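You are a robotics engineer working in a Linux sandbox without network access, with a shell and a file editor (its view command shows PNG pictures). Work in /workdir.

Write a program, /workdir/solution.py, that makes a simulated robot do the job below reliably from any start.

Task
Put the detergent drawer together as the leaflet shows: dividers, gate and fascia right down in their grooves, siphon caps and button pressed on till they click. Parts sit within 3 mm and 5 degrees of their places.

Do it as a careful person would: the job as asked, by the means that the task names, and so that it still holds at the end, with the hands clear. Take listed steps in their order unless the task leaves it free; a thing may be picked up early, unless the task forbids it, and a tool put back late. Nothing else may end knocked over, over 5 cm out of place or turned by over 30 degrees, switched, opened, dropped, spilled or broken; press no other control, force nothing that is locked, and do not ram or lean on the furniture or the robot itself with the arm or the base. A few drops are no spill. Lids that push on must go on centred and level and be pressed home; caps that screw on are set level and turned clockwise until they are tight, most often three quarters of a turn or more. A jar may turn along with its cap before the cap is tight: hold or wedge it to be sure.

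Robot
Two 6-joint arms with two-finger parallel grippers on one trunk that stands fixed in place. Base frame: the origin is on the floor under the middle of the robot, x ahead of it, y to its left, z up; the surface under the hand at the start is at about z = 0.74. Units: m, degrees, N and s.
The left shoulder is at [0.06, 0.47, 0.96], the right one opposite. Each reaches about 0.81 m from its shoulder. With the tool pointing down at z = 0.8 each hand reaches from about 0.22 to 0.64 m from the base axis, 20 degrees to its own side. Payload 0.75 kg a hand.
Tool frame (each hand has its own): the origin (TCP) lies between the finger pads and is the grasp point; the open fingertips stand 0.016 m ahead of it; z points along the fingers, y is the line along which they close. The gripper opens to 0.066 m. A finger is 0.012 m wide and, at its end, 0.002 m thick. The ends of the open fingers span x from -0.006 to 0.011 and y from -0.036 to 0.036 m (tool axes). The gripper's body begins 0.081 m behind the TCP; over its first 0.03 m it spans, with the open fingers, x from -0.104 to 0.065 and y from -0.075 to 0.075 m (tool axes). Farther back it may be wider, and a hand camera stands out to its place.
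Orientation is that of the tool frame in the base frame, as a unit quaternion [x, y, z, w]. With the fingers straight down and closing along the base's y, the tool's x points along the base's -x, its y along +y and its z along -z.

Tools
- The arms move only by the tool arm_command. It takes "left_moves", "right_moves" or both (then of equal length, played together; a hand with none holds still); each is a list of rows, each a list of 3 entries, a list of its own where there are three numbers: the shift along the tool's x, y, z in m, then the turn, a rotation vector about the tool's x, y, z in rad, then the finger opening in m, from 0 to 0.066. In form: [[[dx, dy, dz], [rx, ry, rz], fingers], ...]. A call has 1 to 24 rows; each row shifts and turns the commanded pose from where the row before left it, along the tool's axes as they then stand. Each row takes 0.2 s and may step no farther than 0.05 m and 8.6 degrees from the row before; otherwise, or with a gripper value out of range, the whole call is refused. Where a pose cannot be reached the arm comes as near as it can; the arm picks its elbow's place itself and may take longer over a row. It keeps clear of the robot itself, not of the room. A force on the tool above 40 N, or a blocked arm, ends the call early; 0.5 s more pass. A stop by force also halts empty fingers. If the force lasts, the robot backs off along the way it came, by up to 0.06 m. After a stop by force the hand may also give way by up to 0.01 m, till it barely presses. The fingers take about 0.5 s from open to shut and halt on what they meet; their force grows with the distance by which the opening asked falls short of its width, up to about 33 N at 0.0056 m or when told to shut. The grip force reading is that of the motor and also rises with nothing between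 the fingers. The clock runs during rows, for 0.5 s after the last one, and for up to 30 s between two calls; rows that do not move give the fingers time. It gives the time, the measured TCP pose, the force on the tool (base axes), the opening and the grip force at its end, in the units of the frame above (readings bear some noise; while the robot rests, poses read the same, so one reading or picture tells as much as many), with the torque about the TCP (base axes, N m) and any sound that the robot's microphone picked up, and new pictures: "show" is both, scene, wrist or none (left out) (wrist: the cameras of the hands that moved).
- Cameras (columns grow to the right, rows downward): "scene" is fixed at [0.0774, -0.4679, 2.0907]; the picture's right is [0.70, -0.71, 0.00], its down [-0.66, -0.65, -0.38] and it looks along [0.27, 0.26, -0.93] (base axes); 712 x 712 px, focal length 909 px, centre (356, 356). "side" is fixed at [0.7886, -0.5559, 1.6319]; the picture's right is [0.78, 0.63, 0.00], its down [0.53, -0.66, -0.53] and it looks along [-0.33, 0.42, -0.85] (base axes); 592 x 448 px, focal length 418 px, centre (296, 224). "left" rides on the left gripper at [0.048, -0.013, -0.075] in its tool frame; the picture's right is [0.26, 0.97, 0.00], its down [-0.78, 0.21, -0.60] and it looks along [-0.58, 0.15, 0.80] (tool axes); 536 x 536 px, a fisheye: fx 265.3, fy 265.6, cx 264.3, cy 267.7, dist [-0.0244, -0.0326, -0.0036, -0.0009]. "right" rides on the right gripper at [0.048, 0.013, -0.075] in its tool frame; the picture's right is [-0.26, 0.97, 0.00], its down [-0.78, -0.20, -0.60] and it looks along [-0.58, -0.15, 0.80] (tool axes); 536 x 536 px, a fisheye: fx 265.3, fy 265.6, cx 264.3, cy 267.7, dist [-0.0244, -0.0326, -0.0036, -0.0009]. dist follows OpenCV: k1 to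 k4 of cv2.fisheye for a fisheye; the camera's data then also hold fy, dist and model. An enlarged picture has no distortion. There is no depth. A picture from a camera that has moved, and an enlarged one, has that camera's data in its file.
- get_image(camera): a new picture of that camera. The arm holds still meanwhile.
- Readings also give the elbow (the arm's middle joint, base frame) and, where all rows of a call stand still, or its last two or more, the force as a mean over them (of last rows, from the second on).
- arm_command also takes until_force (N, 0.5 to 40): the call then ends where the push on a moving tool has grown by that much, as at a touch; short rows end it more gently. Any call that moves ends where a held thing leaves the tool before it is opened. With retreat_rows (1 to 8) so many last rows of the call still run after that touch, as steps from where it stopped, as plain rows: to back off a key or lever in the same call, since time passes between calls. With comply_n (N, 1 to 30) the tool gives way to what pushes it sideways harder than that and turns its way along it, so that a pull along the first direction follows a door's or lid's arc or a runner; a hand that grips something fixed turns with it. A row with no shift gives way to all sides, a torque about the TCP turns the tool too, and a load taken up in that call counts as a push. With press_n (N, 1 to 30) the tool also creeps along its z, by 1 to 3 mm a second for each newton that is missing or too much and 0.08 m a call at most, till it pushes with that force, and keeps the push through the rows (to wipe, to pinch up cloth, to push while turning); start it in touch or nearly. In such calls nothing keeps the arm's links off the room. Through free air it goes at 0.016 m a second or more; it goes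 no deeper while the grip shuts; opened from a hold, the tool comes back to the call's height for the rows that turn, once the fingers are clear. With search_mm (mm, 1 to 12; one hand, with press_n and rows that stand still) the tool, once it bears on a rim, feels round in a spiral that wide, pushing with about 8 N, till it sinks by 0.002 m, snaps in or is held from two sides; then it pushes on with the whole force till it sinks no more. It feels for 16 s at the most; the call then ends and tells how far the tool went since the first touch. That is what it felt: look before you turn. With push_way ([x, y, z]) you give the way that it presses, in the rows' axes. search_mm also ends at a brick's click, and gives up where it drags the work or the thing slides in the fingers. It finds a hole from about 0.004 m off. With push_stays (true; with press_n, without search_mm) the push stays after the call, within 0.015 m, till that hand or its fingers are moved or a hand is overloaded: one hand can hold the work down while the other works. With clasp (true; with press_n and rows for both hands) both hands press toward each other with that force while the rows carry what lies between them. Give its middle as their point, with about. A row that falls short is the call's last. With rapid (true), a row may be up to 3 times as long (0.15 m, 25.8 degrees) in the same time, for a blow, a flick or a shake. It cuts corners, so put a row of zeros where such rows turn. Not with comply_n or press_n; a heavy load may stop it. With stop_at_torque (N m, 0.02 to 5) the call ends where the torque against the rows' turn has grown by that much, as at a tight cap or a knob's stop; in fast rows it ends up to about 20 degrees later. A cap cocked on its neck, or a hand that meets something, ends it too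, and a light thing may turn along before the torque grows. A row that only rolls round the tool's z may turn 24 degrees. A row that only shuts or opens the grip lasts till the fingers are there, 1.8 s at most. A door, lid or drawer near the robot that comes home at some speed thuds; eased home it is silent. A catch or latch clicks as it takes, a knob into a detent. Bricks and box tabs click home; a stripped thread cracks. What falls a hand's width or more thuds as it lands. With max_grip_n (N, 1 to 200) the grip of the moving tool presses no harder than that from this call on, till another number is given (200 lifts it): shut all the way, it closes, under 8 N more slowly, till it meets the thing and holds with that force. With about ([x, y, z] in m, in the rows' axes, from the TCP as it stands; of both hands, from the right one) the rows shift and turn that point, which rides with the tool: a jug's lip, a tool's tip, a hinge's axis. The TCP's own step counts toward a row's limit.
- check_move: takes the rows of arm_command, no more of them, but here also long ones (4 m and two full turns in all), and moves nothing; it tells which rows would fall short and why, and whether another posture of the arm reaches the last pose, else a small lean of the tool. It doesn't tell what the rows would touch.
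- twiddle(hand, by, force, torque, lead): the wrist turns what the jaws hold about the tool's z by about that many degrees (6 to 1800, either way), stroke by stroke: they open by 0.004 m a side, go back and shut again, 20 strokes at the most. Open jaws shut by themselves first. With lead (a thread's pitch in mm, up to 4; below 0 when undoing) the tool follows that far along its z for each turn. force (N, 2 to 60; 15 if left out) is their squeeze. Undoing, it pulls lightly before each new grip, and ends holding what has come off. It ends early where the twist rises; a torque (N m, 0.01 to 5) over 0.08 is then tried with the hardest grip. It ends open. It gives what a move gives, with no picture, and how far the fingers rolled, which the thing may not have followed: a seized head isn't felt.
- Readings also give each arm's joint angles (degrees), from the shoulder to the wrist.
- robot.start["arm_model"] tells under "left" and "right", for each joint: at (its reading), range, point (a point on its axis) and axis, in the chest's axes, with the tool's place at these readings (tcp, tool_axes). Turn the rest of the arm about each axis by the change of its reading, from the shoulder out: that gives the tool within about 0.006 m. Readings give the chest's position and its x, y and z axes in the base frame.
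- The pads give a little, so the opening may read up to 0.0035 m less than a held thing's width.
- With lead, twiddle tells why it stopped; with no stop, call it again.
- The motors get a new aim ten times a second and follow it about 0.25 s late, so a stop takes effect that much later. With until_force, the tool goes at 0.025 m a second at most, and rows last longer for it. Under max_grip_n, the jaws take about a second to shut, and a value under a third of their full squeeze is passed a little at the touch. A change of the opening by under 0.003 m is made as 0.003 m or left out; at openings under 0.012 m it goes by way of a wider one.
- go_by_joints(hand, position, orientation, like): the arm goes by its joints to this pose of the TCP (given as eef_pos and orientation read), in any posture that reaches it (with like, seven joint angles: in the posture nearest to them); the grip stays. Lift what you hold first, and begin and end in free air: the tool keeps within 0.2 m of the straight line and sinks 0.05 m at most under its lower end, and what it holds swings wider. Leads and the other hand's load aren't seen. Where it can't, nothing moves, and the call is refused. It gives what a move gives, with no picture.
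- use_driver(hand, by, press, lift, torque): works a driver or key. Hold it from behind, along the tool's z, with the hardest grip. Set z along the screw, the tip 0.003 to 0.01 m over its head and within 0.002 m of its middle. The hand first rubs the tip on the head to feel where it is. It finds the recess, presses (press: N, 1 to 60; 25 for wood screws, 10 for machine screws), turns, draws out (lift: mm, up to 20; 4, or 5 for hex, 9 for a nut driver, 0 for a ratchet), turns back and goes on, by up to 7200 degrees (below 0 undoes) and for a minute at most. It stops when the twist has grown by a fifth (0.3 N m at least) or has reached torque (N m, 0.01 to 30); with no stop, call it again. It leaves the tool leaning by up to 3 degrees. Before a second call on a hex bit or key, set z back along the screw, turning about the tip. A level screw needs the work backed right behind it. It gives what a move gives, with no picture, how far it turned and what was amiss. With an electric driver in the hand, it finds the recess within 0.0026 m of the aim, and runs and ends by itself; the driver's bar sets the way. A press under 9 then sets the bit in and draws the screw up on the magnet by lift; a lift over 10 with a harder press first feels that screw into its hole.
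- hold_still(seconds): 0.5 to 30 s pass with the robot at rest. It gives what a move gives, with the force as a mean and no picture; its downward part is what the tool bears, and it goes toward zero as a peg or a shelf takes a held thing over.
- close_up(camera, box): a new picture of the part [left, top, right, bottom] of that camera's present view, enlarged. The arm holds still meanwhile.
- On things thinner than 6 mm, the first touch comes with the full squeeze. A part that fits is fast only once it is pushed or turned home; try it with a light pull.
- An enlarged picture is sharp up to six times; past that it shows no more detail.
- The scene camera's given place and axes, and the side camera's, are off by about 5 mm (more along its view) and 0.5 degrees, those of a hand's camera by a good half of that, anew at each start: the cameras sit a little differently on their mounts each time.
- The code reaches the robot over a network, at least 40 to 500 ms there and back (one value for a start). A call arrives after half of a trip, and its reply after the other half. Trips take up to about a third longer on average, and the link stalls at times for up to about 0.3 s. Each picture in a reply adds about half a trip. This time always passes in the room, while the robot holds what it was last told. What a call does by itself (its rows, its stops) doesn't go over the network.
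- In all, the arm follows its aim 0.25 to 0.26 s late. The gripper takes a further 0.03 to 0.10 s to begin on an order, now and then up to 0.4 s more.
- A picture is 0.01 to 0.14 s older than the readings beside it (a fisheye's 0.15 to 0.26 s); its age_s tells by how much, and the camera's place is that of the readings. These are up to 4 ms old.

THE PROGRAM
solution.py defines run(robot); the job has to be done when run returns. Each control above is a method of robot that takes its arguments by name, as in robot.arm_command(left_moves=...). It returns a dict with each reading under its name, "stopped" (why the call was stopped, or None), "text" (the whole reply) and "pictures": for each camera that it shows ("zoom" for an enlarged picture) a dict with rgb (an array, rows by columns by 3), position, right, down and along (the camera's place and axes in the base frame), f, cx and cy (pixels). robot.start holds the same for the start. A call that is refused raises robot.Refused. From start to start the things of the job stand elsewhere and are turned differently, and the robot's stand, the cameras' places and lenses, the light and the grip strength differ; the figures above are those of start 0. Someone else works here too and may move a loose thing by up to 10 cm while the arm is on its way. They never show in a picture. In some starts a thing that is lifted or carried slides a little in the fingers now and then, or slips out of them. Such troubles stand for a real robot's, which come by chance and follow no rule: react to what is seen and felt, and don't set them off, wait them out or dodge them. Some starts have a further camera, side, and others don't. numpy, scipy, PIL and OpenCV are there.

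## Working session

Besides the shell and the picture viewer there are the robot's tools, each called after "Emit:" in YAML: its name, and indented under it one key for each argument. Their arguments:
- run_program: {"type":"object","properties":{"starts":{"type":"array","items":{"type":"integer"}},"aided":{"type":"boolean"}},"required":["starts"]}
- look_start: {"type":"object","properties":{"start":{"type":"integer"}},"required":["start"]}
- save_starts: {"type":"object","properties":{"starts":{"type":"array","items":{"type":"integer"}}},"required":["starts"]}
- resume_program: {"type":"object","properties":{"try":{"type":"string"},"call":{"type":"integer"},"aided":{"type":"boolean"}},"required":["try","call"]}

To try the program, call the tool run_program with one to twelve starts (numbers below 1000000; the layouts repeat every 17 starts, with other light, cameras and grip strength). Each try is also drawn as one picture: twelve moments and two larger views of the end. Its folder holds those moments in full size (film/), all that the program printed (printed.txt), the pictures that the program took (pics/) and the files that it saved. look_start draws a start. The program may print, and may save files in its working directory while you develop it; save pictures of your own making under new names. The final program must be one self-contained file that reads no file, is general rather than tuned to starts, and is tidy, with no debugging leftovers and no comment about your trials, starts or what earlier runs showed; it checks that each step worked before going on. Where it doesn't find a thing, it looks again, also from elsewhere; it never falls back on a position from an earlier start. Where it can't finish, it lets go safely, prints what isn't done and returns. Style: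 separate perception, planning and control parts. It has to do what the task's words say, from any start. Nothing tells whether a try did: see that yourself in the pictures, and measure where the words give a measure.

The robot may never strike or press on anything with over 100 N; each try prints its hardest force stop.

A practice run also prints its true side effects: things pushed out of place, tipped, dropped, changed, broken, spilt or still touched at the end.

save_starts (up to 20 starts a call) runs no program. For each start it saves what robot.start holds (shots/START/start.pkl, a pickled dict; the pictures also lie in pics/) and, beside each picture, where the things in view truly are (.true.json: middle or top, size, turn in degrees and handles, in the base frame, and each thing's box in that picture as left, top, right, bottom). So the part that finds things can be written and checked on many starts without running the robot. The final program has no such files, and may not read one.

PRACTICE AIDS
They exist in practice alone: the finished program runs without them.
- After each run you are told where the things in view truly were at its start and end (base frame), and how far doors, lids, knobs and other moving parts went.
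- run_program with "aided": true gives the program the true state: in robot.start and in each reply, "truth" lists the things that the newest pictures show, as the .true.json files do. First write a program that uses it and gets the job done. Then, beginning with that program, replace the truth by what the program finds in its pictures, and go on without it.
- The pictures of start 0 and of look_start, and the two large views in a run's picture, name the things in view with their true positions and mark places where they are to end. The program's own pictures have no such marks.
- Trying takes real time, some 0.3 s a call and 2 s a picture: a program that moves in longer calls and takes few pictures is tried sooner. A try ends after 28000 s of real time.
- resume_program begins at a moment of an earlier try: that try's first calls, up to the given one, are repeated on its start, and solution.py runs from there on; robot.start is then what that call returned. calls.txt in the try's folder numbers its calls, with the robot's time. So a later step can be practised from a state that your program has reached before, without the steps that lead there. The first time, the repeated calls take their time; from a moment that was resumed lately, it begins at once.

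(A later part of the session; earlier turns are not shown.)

```bash
cd /workdir && ls src exp tools && wc -l src/* && ls runs/026_start8 runs/026_start8/pics | tail -40 && tail -30 runs/026_start8/notes.txt
```

```text
exp:
armerr.py
base.py
body.pkl
body.py
body2.py
charts.py
charts2.py
chk.py
chk2.py
cmd0.py
cmd1.py
cmd2.py
cmd3.py
col.py
dbg.py
drawer.pkl
drawer2.pkl
e1.py
e10.py
e11.py
e12.py
e13.py
e14.py
e15.py
e16.py
e17.py
e18.py
e19.py
e2.py
e20.py
e3.py
e4.py
e5.py
e6.py
e7.py
e8.py
e9.py
fric.py
grip.py
kp.py
kp2.py
leaf.py
m_drawer.py
m_drawer2.py
m_drawer3.py
m_finger.py
m_parts.py
m_parts2.py
pl1.py
plan0.py
plan1.py
plan2.py
rect.py
short.py
stair.py
stair2.py
stair3.py
stair4.py
stair5.py
surv.py
sweep.py
sweep2.py
wall.py

src:
00_head.py
05_dev.py
10_geometry.py
20_kinematics.py
25_shapes.py
27_gripper.py
30_edges.py
35_calibration.py
40_cameras.py
45_survey.py
47_world.py
50_planning.py
55_stations.py
60_arm.py
70_job.py

tools:
dev.py
devlog.py
mk.sh
mont.py
pano.py
pfit.py
plot.py
    10 src/00_head.py
    48 src/05_dev.py
   135 src/10_geometry.py
    66 src/20_kinematics.py
   168 src/25_shapes.py
   111 src/27_gripper.py
   369 src/30_edges.py
    57 src/35_calibration.py
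   107 src/40_cameras.py
   301 src/45_survey.py
   160 src/47_world.py
   228 src/50_planning.py
   197 src/55_stations.py
   132 src/60_arm.py
   285 src/70_job.py
  2374 total
000_scene.json
000_scene.png
000_side.json
000_side.png
003_zoom.json
003_zoom.png
005_zoom.json
005_zoom.png
010_zoom.json
010_zoom.png
013_zoom.json
013_zoom.png
016_scene.json
016_scene.png
017_zoom.json
017_zoom.png
018_zoom.json
018_zoom.png
019_zoom.json
019_zoom.png
020_zoom.json
020_zoom.png
021_zoom.json
021_zoom.png
022_zoom.json
022_zoom.png
028_zoom.json
028_zoom.png
032_zoom.json
032_zoom.png
034_zoom.json
034_zoom.png
042_zoom.json
042_zoom.png
047_zoom.json
047_zoom.png
050_zoom.json
050_zoom.png
054_zoom.json
054_zoom.png
[5 4s] mount left 0.95 [-0.16 -0.89  4.72  0.19 -0.13 -0.  ]
[11 16s] mount right 0.95 [0.67 2.48 1.11 0.07 0.02 0.1 ]
[19 23s] find drawer 0.62
[19 23s] find siphon board 0.52
[19 23s] find divider board 0.6
[19 23s] find leaflet 0.67
[19 23s] find cover 0.55
[19 23s] find gate 0.46
[19 23s] find cap 0.77
[19 23s] find cap 0.69
[19 23s] find button 0.48
[19 23s] find fascia 0.61
[19 23s] find long divider 0.65
[19 23s] find short divider 0.64
[19 23s] find short divider 0.57
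[19 23s] survey [('drawer', np.float64(0.62)), ('divider board', np.float64(0.6)), ('siphon board', np.float64(0.52)), ('leaflet', np.float64(0.67)), ('cover', np.float64(0.55)), ('gate', np.float64(0.46)), ('cap', np.float64(0.77)), ('cap', np.float64(0.69)), ('button', np.float64(0.48)), ('long divider', np.float64(0.65)), ('fascia', np.float64(0.61)), ('short divider', np.float64(0.64)), ('short divider', np.float64(0.57))]
[19 23s] checkpoint surveyed
[19 23s] next cover -2.7 -2.7 best -2.7
[23 47s] look 1 [4.5  1.24 0.64 0.1  0.74 0.91] drawe:0.64 sipho:0.81 cover:0.83 cap:0.43 butto:0.63 long :0.82
[23 47s] take cover right -2.75 lean 37.0 [ 9.22  0.   23.42] 0.0056 0.013000000000000001
[26 52s] look 2 [-0.71 -0.7   0.36  0.22  0.25  0.1 ] drawe:0.41 sipho:0.76 cover:0.76 cap:0.69 long :0.78
[27 55s]   aim [-1.19 -0.32  0.96  0.08 -0.04  0.13] [-3.4 -2.   2.3]
[28 55s] look 3 [ 0.42 -0.28 -0.22 -0.29 -0.38 -0.02] drawe:0.41 sipho:0.76 cover:0.77 cap:0.72 long :0.84
[29 58s]   aim [-1.71  0.33 -2.15  0.09  0.31  0.05] [-1.5 -1.   2.8]
[30 60s]   aim [-2.4   0.12 -0.88 -0.08  0.41  0.26] [-0.3 -1.4  2.2]
[31 63s]   aim [ 0.33  0.07 -0.33 -0.26  0.03 -0.13] [-5.2 -4.1  7.3]
[32 64s] gripped [-0.14  0.33  0.31] 0.0047
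[34 67s]   in hand [ 0.35 -0.22  0.42 -0.14  0.   -0.16]
[34 67s] look 4 [ 0.42 -0.28 -0.32 -0.09 -0.26 -0.13] drawe:0.57 sipho:0.76 cover:0.87 cap:0.65 long :0.79
```

```bash
cd /workdir && cat src/00_head.py src/05_dev.py src/10_geometry.py src/20_kinematics.py src/25_shapes.py
```

```text
"""Puts the detergent drawer together as its leaflet shows."""

import itertools

import cv2
import numpy as np
from numpy.linalg import norm
from scipy import ndimage, stats
from scipy.spatial import ConvexHull
from scipy.spatial.transform import Rotation
import pickle as _pickle, time as _time  #DEV
np.set_printoptions(precision=2, suppress=True, linewidth=200)  #DEV
_dev = dict(n=0, calls=0, f=None, on=False, t=0)  #DEV
def note(*words):  #DEV
    if _dev['on']:  #DEV
        _dev['f'] = _dev['f'] or open('notes.txt', 'w')  #DEV
        print('[%d %ds]' % (_dev['calls'], _dev['t']), *words, file=_dev['f'], flush=True)  #DEV
def show(view, outcome, arm, seen):  #DEV
    if not _dev['on']: return  #DEV
    _dev['n'] += 1; k = 1.5 if view.size[0] < 800 else 1  #DEV
    im = cv2.resize(np.clip(view.rgb[:, :, ::-1], 0, 255).astype(np.uint8), None, fx=k, fy=k, interpolation=cv2.INTER_CUBIC)  #DEV
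    for g in outcome.groups:  #DEV
        for p, q in zip(view.project(apply(g.body.frame.world(), g.points)), g.support(1.2 * g.pitch)):  #DEV
            cv2.circle(im, tuple(int(v) for v in ((p + 0.5) * k - 0.5) * 16), 18, (0, 200, 0) if q > 0.4 else (0, 0, 255), -1, cv2.LINE_AA, 4)  #DEV
    cv2.putText(im, '%d c%d' % (_dev['n'], _dev['calls']), (5, 25), 0, 0.9, (255, 0, 255), 2)  #DEV
    cv2.imwrite('look%03d.jpg' % _dev['n'], im)  #DEV
    _pickle.dump(dict(call=_dev['calls'], things=[(t.name, t.pose(), t.held, t.seated) for t in seen], camera=view.frame.world(), tool=arm and arm.tool(), width=arm and arm.width, f=view.f, centre=view.centre), open('look%03d.pkl' % _dev['n'], 'wb'))  #DEV
    note('look', _dev['n'], arm and difference(arm.frame.expected, arm.frame.T) / MM_DEG, ' '.join('%s:%.2f' % (t.name[:5], t.score) for t in seen if outcome.amount(t) > 8))  #DEV
class Log:  #DEV
    def __init__(s, robot):  #DEV
        s.r = robot; s.start = robot.start; s.Refused = robot.Refused; s.f = open('log.pkl', 'wb'); _dev['on'] = True  #DEV
        s.dump('start', {}, robot.start)  #DEV
    def dump(s, name, kw, r):  #DEV
        d = dict(r); d['pictures'] = {k: {a: b for a, b in v.items() if a != 'rgb'} for k, v in r.get('pictures', {}).items()}  #DEV
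        _pickle.dump((name, kw, d, _time.time()), s.f); s.f.flush(); _dev['t'] = r.get('time', _dev['t'])  #DEV
    def __getattr__(s, name):  #DEV
        def f(**kw):  #DEV
            r = getattr(s.r, name)(**kw); _dev['calls'] += 1; s.dump(name, kw, r)  #DEV
            return r  #DEV
        return f  #DEV
def checkpoint(job, label='', **extra):  #DEV
    if not _dev['on']: return  #DEV
    class P(_pickle.Pickler):  #DEV
        def persistent_id(s, o):  #DEV
            if isinstance(o, Log): return ('robot', 0)  #DEV
            if isinstance(o, type) and globals().get(o.__name__) is o and o.__module__ == Log.__module__: return ('class', o.__name__)  #DEV
            if isinstance(o, Kind): return ('kind', [k for k, v in KINDS.items() if v is o][0])  #DEV
            if isinstance(o, list):  #DEV
                for k, v in KINDS.items():  #DEV
                    if v.solids is o: return ('solids', k)  #DEV
    with open('state%03d.pkl' % _dev['calls'], 'wb') as f: P(f, 2).dump((job, extra, _dev['calls'], _dev['n']))  #DEV
    note('checkpoint', label)  #DEV
def restore(robot, path):  #DEV
    class U(_pickle.Unpickler):  #DEV
        def persistent_load(s, p):  #DEV
            return robot if p[0] == 'robot' else globals()[p[1]] if p[0] == 'class' else KINDS[p[1]] if p[0] == 'kind' else KINDS[p[1]].solids  #DEV
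    job, extra, _dev['calls'], _dev['n'] = U(open(path, 'rb')).load()  #DEV
    return job, extra  #DEV
# ======================================================================================
# Geometry
# ======================================================================================

MM = 1e-3
MM_DEG = np.repeat([MM, np.radians(1)], 3)
X, Y, Z = np.eye(3)


def pose(position=(0, 0, 0), rotation=np.eye(3)):
    T = np.eye(4)
    T[:3, :3], T[:3, 3] = rotation, position
    return T


def inverse(T):
    return pose(-T[:3, :3].T @ T[:3, 3], T[:3, :3].T)


def exp_rot(vector):
    return cv2.Rodrigues(np.asarray(vector, float))[0]


def log_rot(R):
    return Rotation.from_matrix(R).as_rotvec()


def rot(axis, degrees):
    return exp_rot(np.asarray(axis, float) * np.radians(degrees))


def apply(T, points):
    return np.asarray(points, float) @ T[:3, :3].T + T[:3, 3]


def shifted(T, shift):
    return pose(T[:3, 3] + shift, T[:3, :3])


def turned(T, R, about):
    """T turned by R about a point, both given in the frame that T is given in."""
    return pose(about + R @ (T[:3, 3] - about), R @ T[:3, :3])


def nudged(T, step):
    """T moved by a shift and a rotation vector along its own axes."""
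    return T @ pose(step[:3], exp_rot(step[3:]))


def difference(A, B):
    """The step that nudges A onto B."""
    D = inverse(A) @ B
    return np.r_[D[:3, 3], log_rot(D[:3, :3])]


def gap(A, B):
    """Distance (m) and angle (degrees) between two poses."""
    step = difference(A, B)
    return norm(step[:3]), np.degrees(norm(step[3:]))


def between(A, B, share):
    return nudged(A, share * difference(A, B))


def unit(v):
    return v / (norm(v, axis=-1, keepdims=True) + 1e-12)


def ramp(value, low, high):
    return np.clip((value - low) / (high - low), 0, 1)


def wrap(degrees):
    return (degrees + 180.0) % 360.0 - 180.0


def heading(v):
    return np.degrees(np.arctan2(v[1], v[0]))


def flat_pose(x, y, z, yaw):
    return pose((x, y, z), rot(Z, yaw))


class Solid:
    """A convex piece of a shape, given by its corners in millimetres."""

    def __init__(self, corners, tone):
        self.corners = np.asarray(corners, float) * MM
        self.tone = tone
        hull = ConvexHull(self.corners / MM)
        planes, face_of = [], []
        for equation in hull.equations:
            same = [i for i, p in enumerate(planes) if np.abs(p - equation).max() < 1e-5]
            face_of.append(same[0] if same else len(planes))
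            if not same:
                planes.append(equation)
        self.normals = np.array(planes)[:, :3]
        self.offsets = -np.array(planes)[:, 3] * MM
        edges = {}
        for a, (simplex, neighbours) in enumerate(zip(hull.simplices, hull.neighbors)):
            for k, b in enumerate(neighbours):
                if face_of[a] < face_of[b]:
                    edges[tuple(sorted(np.delete(simplex, k)))] = (face_of[a], face_of[b])
        self.edges = np.array(list(edges))
        self.edge_faces = np.array(list(edges.values()))
        self.centre = (self.corners.min(0) + self.corners.max(0)) / 2
        self.radius = norm(self.corners - self.centre, axis=1).max()

    def cast(self, origin, rays):
        """Distance along each ray to this solid (inf for a miss) and the face that is hit."""
        slopes = rays @ self.normals.T
        room = self.offsets - self.normals @ origin
        slopes[np.abs(slopes) < 1e-12] = 1e-12
        t = room / slopes
        entering = np.where(slopes < 0, t, -np.inf)
        face = entering.argmax(1)
        near = entering[np.arange(len(rays)), face]
        far = np.where(slopes > 0, t, np.inf).min(1)
        return np.where((near < far) & (near > 0), near, np.inf), face

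    def distance(self, points):
        """A lower bound of the distance from each point, negative inside."""
        return (points @ self.normals.T - self.offsets).max(1)


def box(xs, ys, zs):
    return [(x, y, z) for x in xs for y in ys for z in zs]


def lathe(profile, x=0.0, y=0.0, sides=24):
    """Corners of a body of revolution about z from (radius, z) pairs."""
    angles = np.linspace(0, 2 * np.pi, sides, endpoint=False)
    return [(x + r * np.cos(a), y + r * np.sin(a), z) for r, z in profile for a in angles]
# ======================================================================================
# The arm's joints
# ======================================================================================

class Kinematics:
    """One arm: turn, shoulder, elbow, forearm roll, wrist and tool roll, in radians."""

    def __init__(self, model, chest):
        points = np.array(model["point"]) + chest
        self.shoulder = points[1]
        upper = points[3] - points[1]
        self.upper, self.fore = norm(upper), norm(points[5] - points[3])
        self.hand = norm(np.array(model["tcp"]) + chest - points[5])
        outward = np.cross(model["axis"][1], Z)
        self.bend = np.arctan2(upper @ outward, upper[2]) - np.radians(model["at"][1])
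        self.limits = np.radians(np.delete(model["range"], 2, axis=0))
        sense = np.sign(model["axis"][0][2])
        self.sense = np.array([sense, 1, 1, sense, 1, sense])

    def from_reading(self, angles):
        return np.radians(np.delete(angles, 2)) * self.sense

    def links(self, q):
        """The tool's pose, and a point and the direction of each joint's axis."""
        base = exp_rot(Z * q[0])
        elbow = self.shoulder + self.upper * (base @ exp_rot(Y * (q[1] + self.bend)))[:, 2]
        forearm = base @ exp_rot(Y * (q[1] + q[2]))
        wrist = elbow + self.fore * forearm[:, 2]
        rolled = forearm @ exp_rot(Z * q[3])
        R = rolled @ exp_rot(Y * q[4]) @ exp_rot(Z * q[5])
        points = np.array([self.shoulder, self.shoulder, elbow, wrist, wrist, wrist])
        axes = np.array([Z, base[:, 1], base[:, 1], forearm[:, 2], rolled[:, 1], R[:, 2]])
        return pose(wrist + self.hand * R[:, 2], R), points, axes

    def forward(self, q):
        return self.links(q)[0]

    def jacobian(self, q):
        """Nudge of the tool for a turn of each joint."""
        T, points, axes = self.links(q)
        return np.c_[np.cross(axes, T[:3, 3] - points) @ T[:3, :3], axes @ T[:3, :3]].T

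    def solve(self, T):
        """Joint angles for poses (..., 4, 4); out of reach the arm is stretched toward them."""
        R = T[..., :3, :3]
        wrist = T[..., :3, 3] - self.hand * R[..., 2] - self.shoulder
        turn = np.arctan2(wrist[..., 1], wrist[..., 0])
        reach = np.minimum(norm(wrist, axis=-1), self.upper + self.fore - 0.002)
        slant = np.arctan2(np.hypot(wrist[..., 0], wrist[..., 1]), wrist[..., 2])
        spare = (self.upper ** 2 - self.fore ** 2) / reach
        upper = slant - np.arccos(np.clip((reach + spare) / (2 * self.upper), -1, 1))
        fore = slant + np.arccos(np.clip((reach - spare) / (2 * self.fore), -1, 1))
        c, s, cf, sf = np.cos(turn), np.sin(turn), np.cos(fore), np.sin(fore)
        forearm = np.stack([np.stack([c * cf, s * cf, -sf], -1), np.stack([-s, c, 0 * c], -1),
                            np.stack([c * sf, s * sf, cf], -1)], -2)
        W = forearm @ R
        return np.stack([turn, upper - self.bend, fore - upper + self.bend,
                         np.arctan2(W[..., 1, 2], W[..., 0, 2]), np.arccos(np.clip(W[..., 2, 2], -1, 1)),
                         np.arctan2(W[..., 2, 1], -W[..., 2, 0])], -1)

    def slack(self, q):
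        """Degrees to the nearest joint limit, stretched elbow or straight wrist."""
        room = np.minimum(q - self.limits[:, 0], self.limits[:, 1] - q)
        elbow = (q[..., 2] - self.bend - np.radians(10)) / 2
        wrist = q[..., 4] - np.radians(14)
        return np.degrees(np.minimum(np.minimum(room.min(-1), elbow), wrist))
# ======================================================================================
# The things of the job (millimetres, origin under the middle of each)
# ======================================================================================

TABLE = 0.74
BOARD = 9 * MM


def solids(tone, *pieces):
    return [Solid(corners, tone) for corners in pieces]


def groove(place, foot, top):
    """Two ribs with a flared mouth; place maps (across, out from the wall, z) to the thing."""
    levels = [(foot, 1.75), (top - 3, 1.75), (top, 3.1)]
    return [[place(side * across, out, z) for z, inner in levels for across in (inner, 4.3) for out in (0, 4)]
            for side in (-1, 1)]


def drawer_shape():
    pieces = [box((-115, 115), (-58, 58), (0, 4))]
    for s in (-1, 1):
        pieces += [box((-115, 115), (55 * s, 58 * s), (4, 48)), box((112 * s, 115 * s), (-55, 55), (4, 48)),
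                   box((-115, -112), (58 * s, 63 * s), (0, 44)) + box((-114.2, -112.8), (58 * s, 61 * s), (48,)),
                   box((99 + 4.25 * s, 99 + 8 * s), (-38, -18), (4, 44)),
                   box((94.75, 103.25), (-28 + 6.3 * s, -28 + 10 * s), (4, 44))]
        pieces += groove(lambda across, out, z: (s * (112 - out), across, z), 4, 48)
    for x, s in GROOVES:
        pieces += groove(lambda across, out, z: (x + across, s * (55 - out), z), 4, 48)
    for x in POSTS:
        pieces += [lathe([(4, 6), (4, 32.8), (2.8, 34)], x, 28), lathe([(7, 4), (7, 6)], x, 28)]
    return solids("white", *pieces)


def long_divider_shape():
    pieces = [box((-111.5, 111.5), (-1.5, 1.5), (0, 44))]
    for x, s in GROOVES:
        pieces += groove(lambda across, out, z: (x + across, s * (1.5 + out), z), 0, 44)
    return solids("white", *pieces)


def fascia_shape():
    """The slab with its finger recess lies at x < 0, the channels for the drawer at x > 0."""
    arc = np.linspace(0, np.pi / 2, 5)

    def rounded(ends, xs):
        return [(x, s * (69 + 6 * np.cos(a)), 35 + t * (29 + 6 * np.sin(a)))
                for x in xs for s in ends for t in (-1, 1) for a in arc]

    front = (-12, -4)
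    pieces = [rounded((-1, 1), (-4, 0)), box(front, (-42, 42), (0, 14)), box(front, (-42, 42), (36, 70)),
              box((0, 2.8), (-50, 50), (48, 51))]
    for s in (-1, 1):
        pieces += [rounded((s,), front) + box(front, (42 * s,), (0, 70)),
                   box((0, 7), (63.3 * s, 67 * s), (0, 47)), box((3.5, 7), (58.4 * s, 63.3 * s), (0, 47))]
    return solids("white", *pieces)


def cover_shape():
    return (solids("blue", box((-75, 75), (-29, 29), (6, 9)), box((-20, 20), (-2.8, 2.8), (9, 21)))
            + solids("hole", *(lathe([(12, 8.5), (12, 9.05)], x) for x in (-55, 55))))


def button_shape():
    head = [(s * (6.1 + r * np.cos(a)), t * (9.1 + r * np.sin(a)), z) for s in (-1, 1) for t in (-1, 1)
            for a in (0, np.pi / 4, np.pi / 2) for r, z in ((0.6, 12), (1.9, 13.3), (1.9, 24.7), (0.6, 26))]
    return solids("orange", head, box((-4, 4), (-6, 6), (2, 12)) + box((-2.8, 2.8), (-4.8, 4.8), (0,)))


def divider_board_shape():
    rails = [box((x + 1.9 * s, x + 7.9 * s), (y - 20, y + 20), (9, 20)) for x, y in RAILS for s in (-1, 1)]
    rails += [box(xs, (-30, 30), (9, 20)) for xs in ((-60, -51), (-82, -73))]
    return solids("wood", box((-110, 110), (-120, 120), (0, 9))) + solids("peg", *rails)


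def siphon_board_shape():
    holders = [box((x - 20, x + 20), (85 + 1.9 * s, 85 + 7.9 * s), (9, 20)) for x in (-75, 75) for s in (-1, 1)]
    holders += [lathe([(3.8, 9), (3.8, 19)], x, -70, 12) for x in (-70, 0)] + [box((55, 85), (-85, -55), (9, 22))]
    return solids("wood", box((-125, 125), (-120, 120), (0, 9))) + solids("peg", *holders)


GROOVES = ((-36, 1), (38, 1), (-10, -1))
POSTS = (1, 75)
RAILS = ((5, 50), (70, 50), (38, -60))


class Kind:
    """A shape, the ways it can rest, and the turns about z that leave it the same."""

    def __init__(self, shape, rests=(), turns=1, stands=True):
        self.solids, self.tone, self.turns = shape, shape[0].tone, turns
        self.corners = np.concatenate([solid.corners for solid in shape])
        self.corners = self.corners[ConvexHull(self.corners).vertices]
        self.centre = (self.corners.min(0) + self.corners.max(0)) / 2
        self.radius = norm(self.corners - self.centre, axis=1).max()
        self.top = self.corners[self.corners[:, 2] > self.corners[:, 2].max() - 1e-4].mean(0)
        mixtures = np.random.default_rng(0).dirichlet(np.full(len(self.corners), 1.5 / len(self.corners)), 500)
        self.skin = np.vstack([self.corners, mixtures @ self.corners])
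        self.rests = [np.eye(3)] + [rot(axis, 90) for axis in rests]
        self.steady = self.rests[0 if stands else 1:]
        self.twins = np.array([pose(rotation=rot(Z, 360 * k / turns)) for k in range(turns)])

    def resting(self, R, x, y, floor):
        """The pose, turned by R, with the middle over (x, y) and the lowest corner on the floor."""
        middle = R @ self.centre
        return pose((x - middle[0], y - middle[1], floor - (self.corners @ R[2]).min()), R)


KINDS = {
    "leaflet": Kind(solids("white", box((-210, 210), (-96, -95), (0,)) + box((-210, 210), (52, 53), (265,)))),
    "drawer": Kind(drawer_shape()),
    "divider board": Kind(divider_board_shape()),
    "siphon board": Kind(siphon_board_shape()),
    "cover": Kind(cover_shape(), (), 2),
    "gate": Kind(solids("blue", box((-26.5, 26.5), (-1.5, 1.5), (0, 40)), box((-11, 11), (-1.5, 1.5), (40, 54))),
                 (X,), 2, stands=False),
    "cap": Kind(solids("green", lathe([(8, 0), (8, 38.5), (6.5, 40)]))
                + solids("hole", lathe([(4.5, -0.05), (4.5, 0.5)])), (Y,), 24),
    "button": Kind(button_shape(), (Y, X), 2, stands=False),
    "fascia": Kind(fascia_shape(), (Y, -Y)),
    "long divider": Kind(long_divider_shape(), (X, -X)),
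    "short divider": Kind(solids("grey", box((-26.5, 26.5), (-1.5, 1.5), (0, 44))), (X,), 2, stands=False),
}
FURNITURE = ("drawer", "siphon board", "divider board", "leaflet")


class Step:
    """One step of the leaflet: a part, its seat in the drawer, and its way there (drawer's axes).

    entry is how high over its seat the part meets its guide, release how high it may be let go.
    A plate has hardly any play along its length, so it comes tilted: its low corner enters with
    room to spare, and a slanting descent takes that corner home before the other one enters.
    """

    def __init__(self, name, seat, yaw, entry, release, depth, clicks=False,
                 low=(0, 0), tilt=0.0, aside=(0, 0), slant=(0, 0), play=(0.7, 0.7)):
        self.name, self.seat, self.clicks = name, flat_pose(*np.array(seat) * MM, yaw), clicks
        self.entry, self.release, self.depth = entry * MM, release * MM, depth * MM
        self.play = np.array(play) * MM
        self.low, self.aside, self.tilt = np.r_[low, 0] * MM, np.r_[aside, 0] * MM, tilt
        self.way = unit(np.r_[slant, -1.0])
        self.rests_at = 0.002 * clicks
        self.thing, self.goal, self.clicked, self.done = None, None, False, False

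    def at_mouth(self, goal):
        """The part's pose as its low corner reaches the guide."""
        T = turned(goal, rot(unit(np.cross(Z, self.low)), self.tilt), goal[:3, 3] + self.low)
        return shifted(T, self.aside + self.entry * Z)

    def feet(self, goal):
        """The lower corners that have to enter, in the part's own frame."""
        return np.array([self.low, -self.low]) @ goal[:3, :3]


def leaflet_steps():
    def across(name, x, side):
        return Step(name, (x, 28.25 * side, 4), 90, entry=44, release=30, depth=7.5,
                    low=(0, -26.5 * side), tilt=5, aside=(0, 2.5 * side), slant=(0, -0.8 * side), play=(0.6, 1.1))

    return [Step("long divider", (0, 0, 4), 0, entry=44, release=30, depth=9.5,
                 low=(111.5, 0), tilt=1.6, aside=(-2.3, 0), slant=(0.65, 0), play=(1.2, 0.75)),
            across("short divider", -36, 1), across("short divider", 38, 1), across("gate", -10, -1),
            Step("cap", (1, 28, 6), 0, entry=28, release=19, depth=6, clicks=True),
            Step("cap", (75, 28, 6), 0, entry=28, release=19, depth=6, clicks=True),
            Step("cover", (40, 29, 42), 0, entry=6, release=2, depth=4),
            Step("button", (99, -28, 32), 0, entry=12, release=5, depth=5, clicks=True),
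            Step("fascia", (-115.25, 0, 0), 0, entry=48, release=30, depth=10,
                 low=(0, 63), tilt=3, aside=(-0.45, 1.3), slant=(0.2, -0.45), play=(0.35, 0.8))]
```

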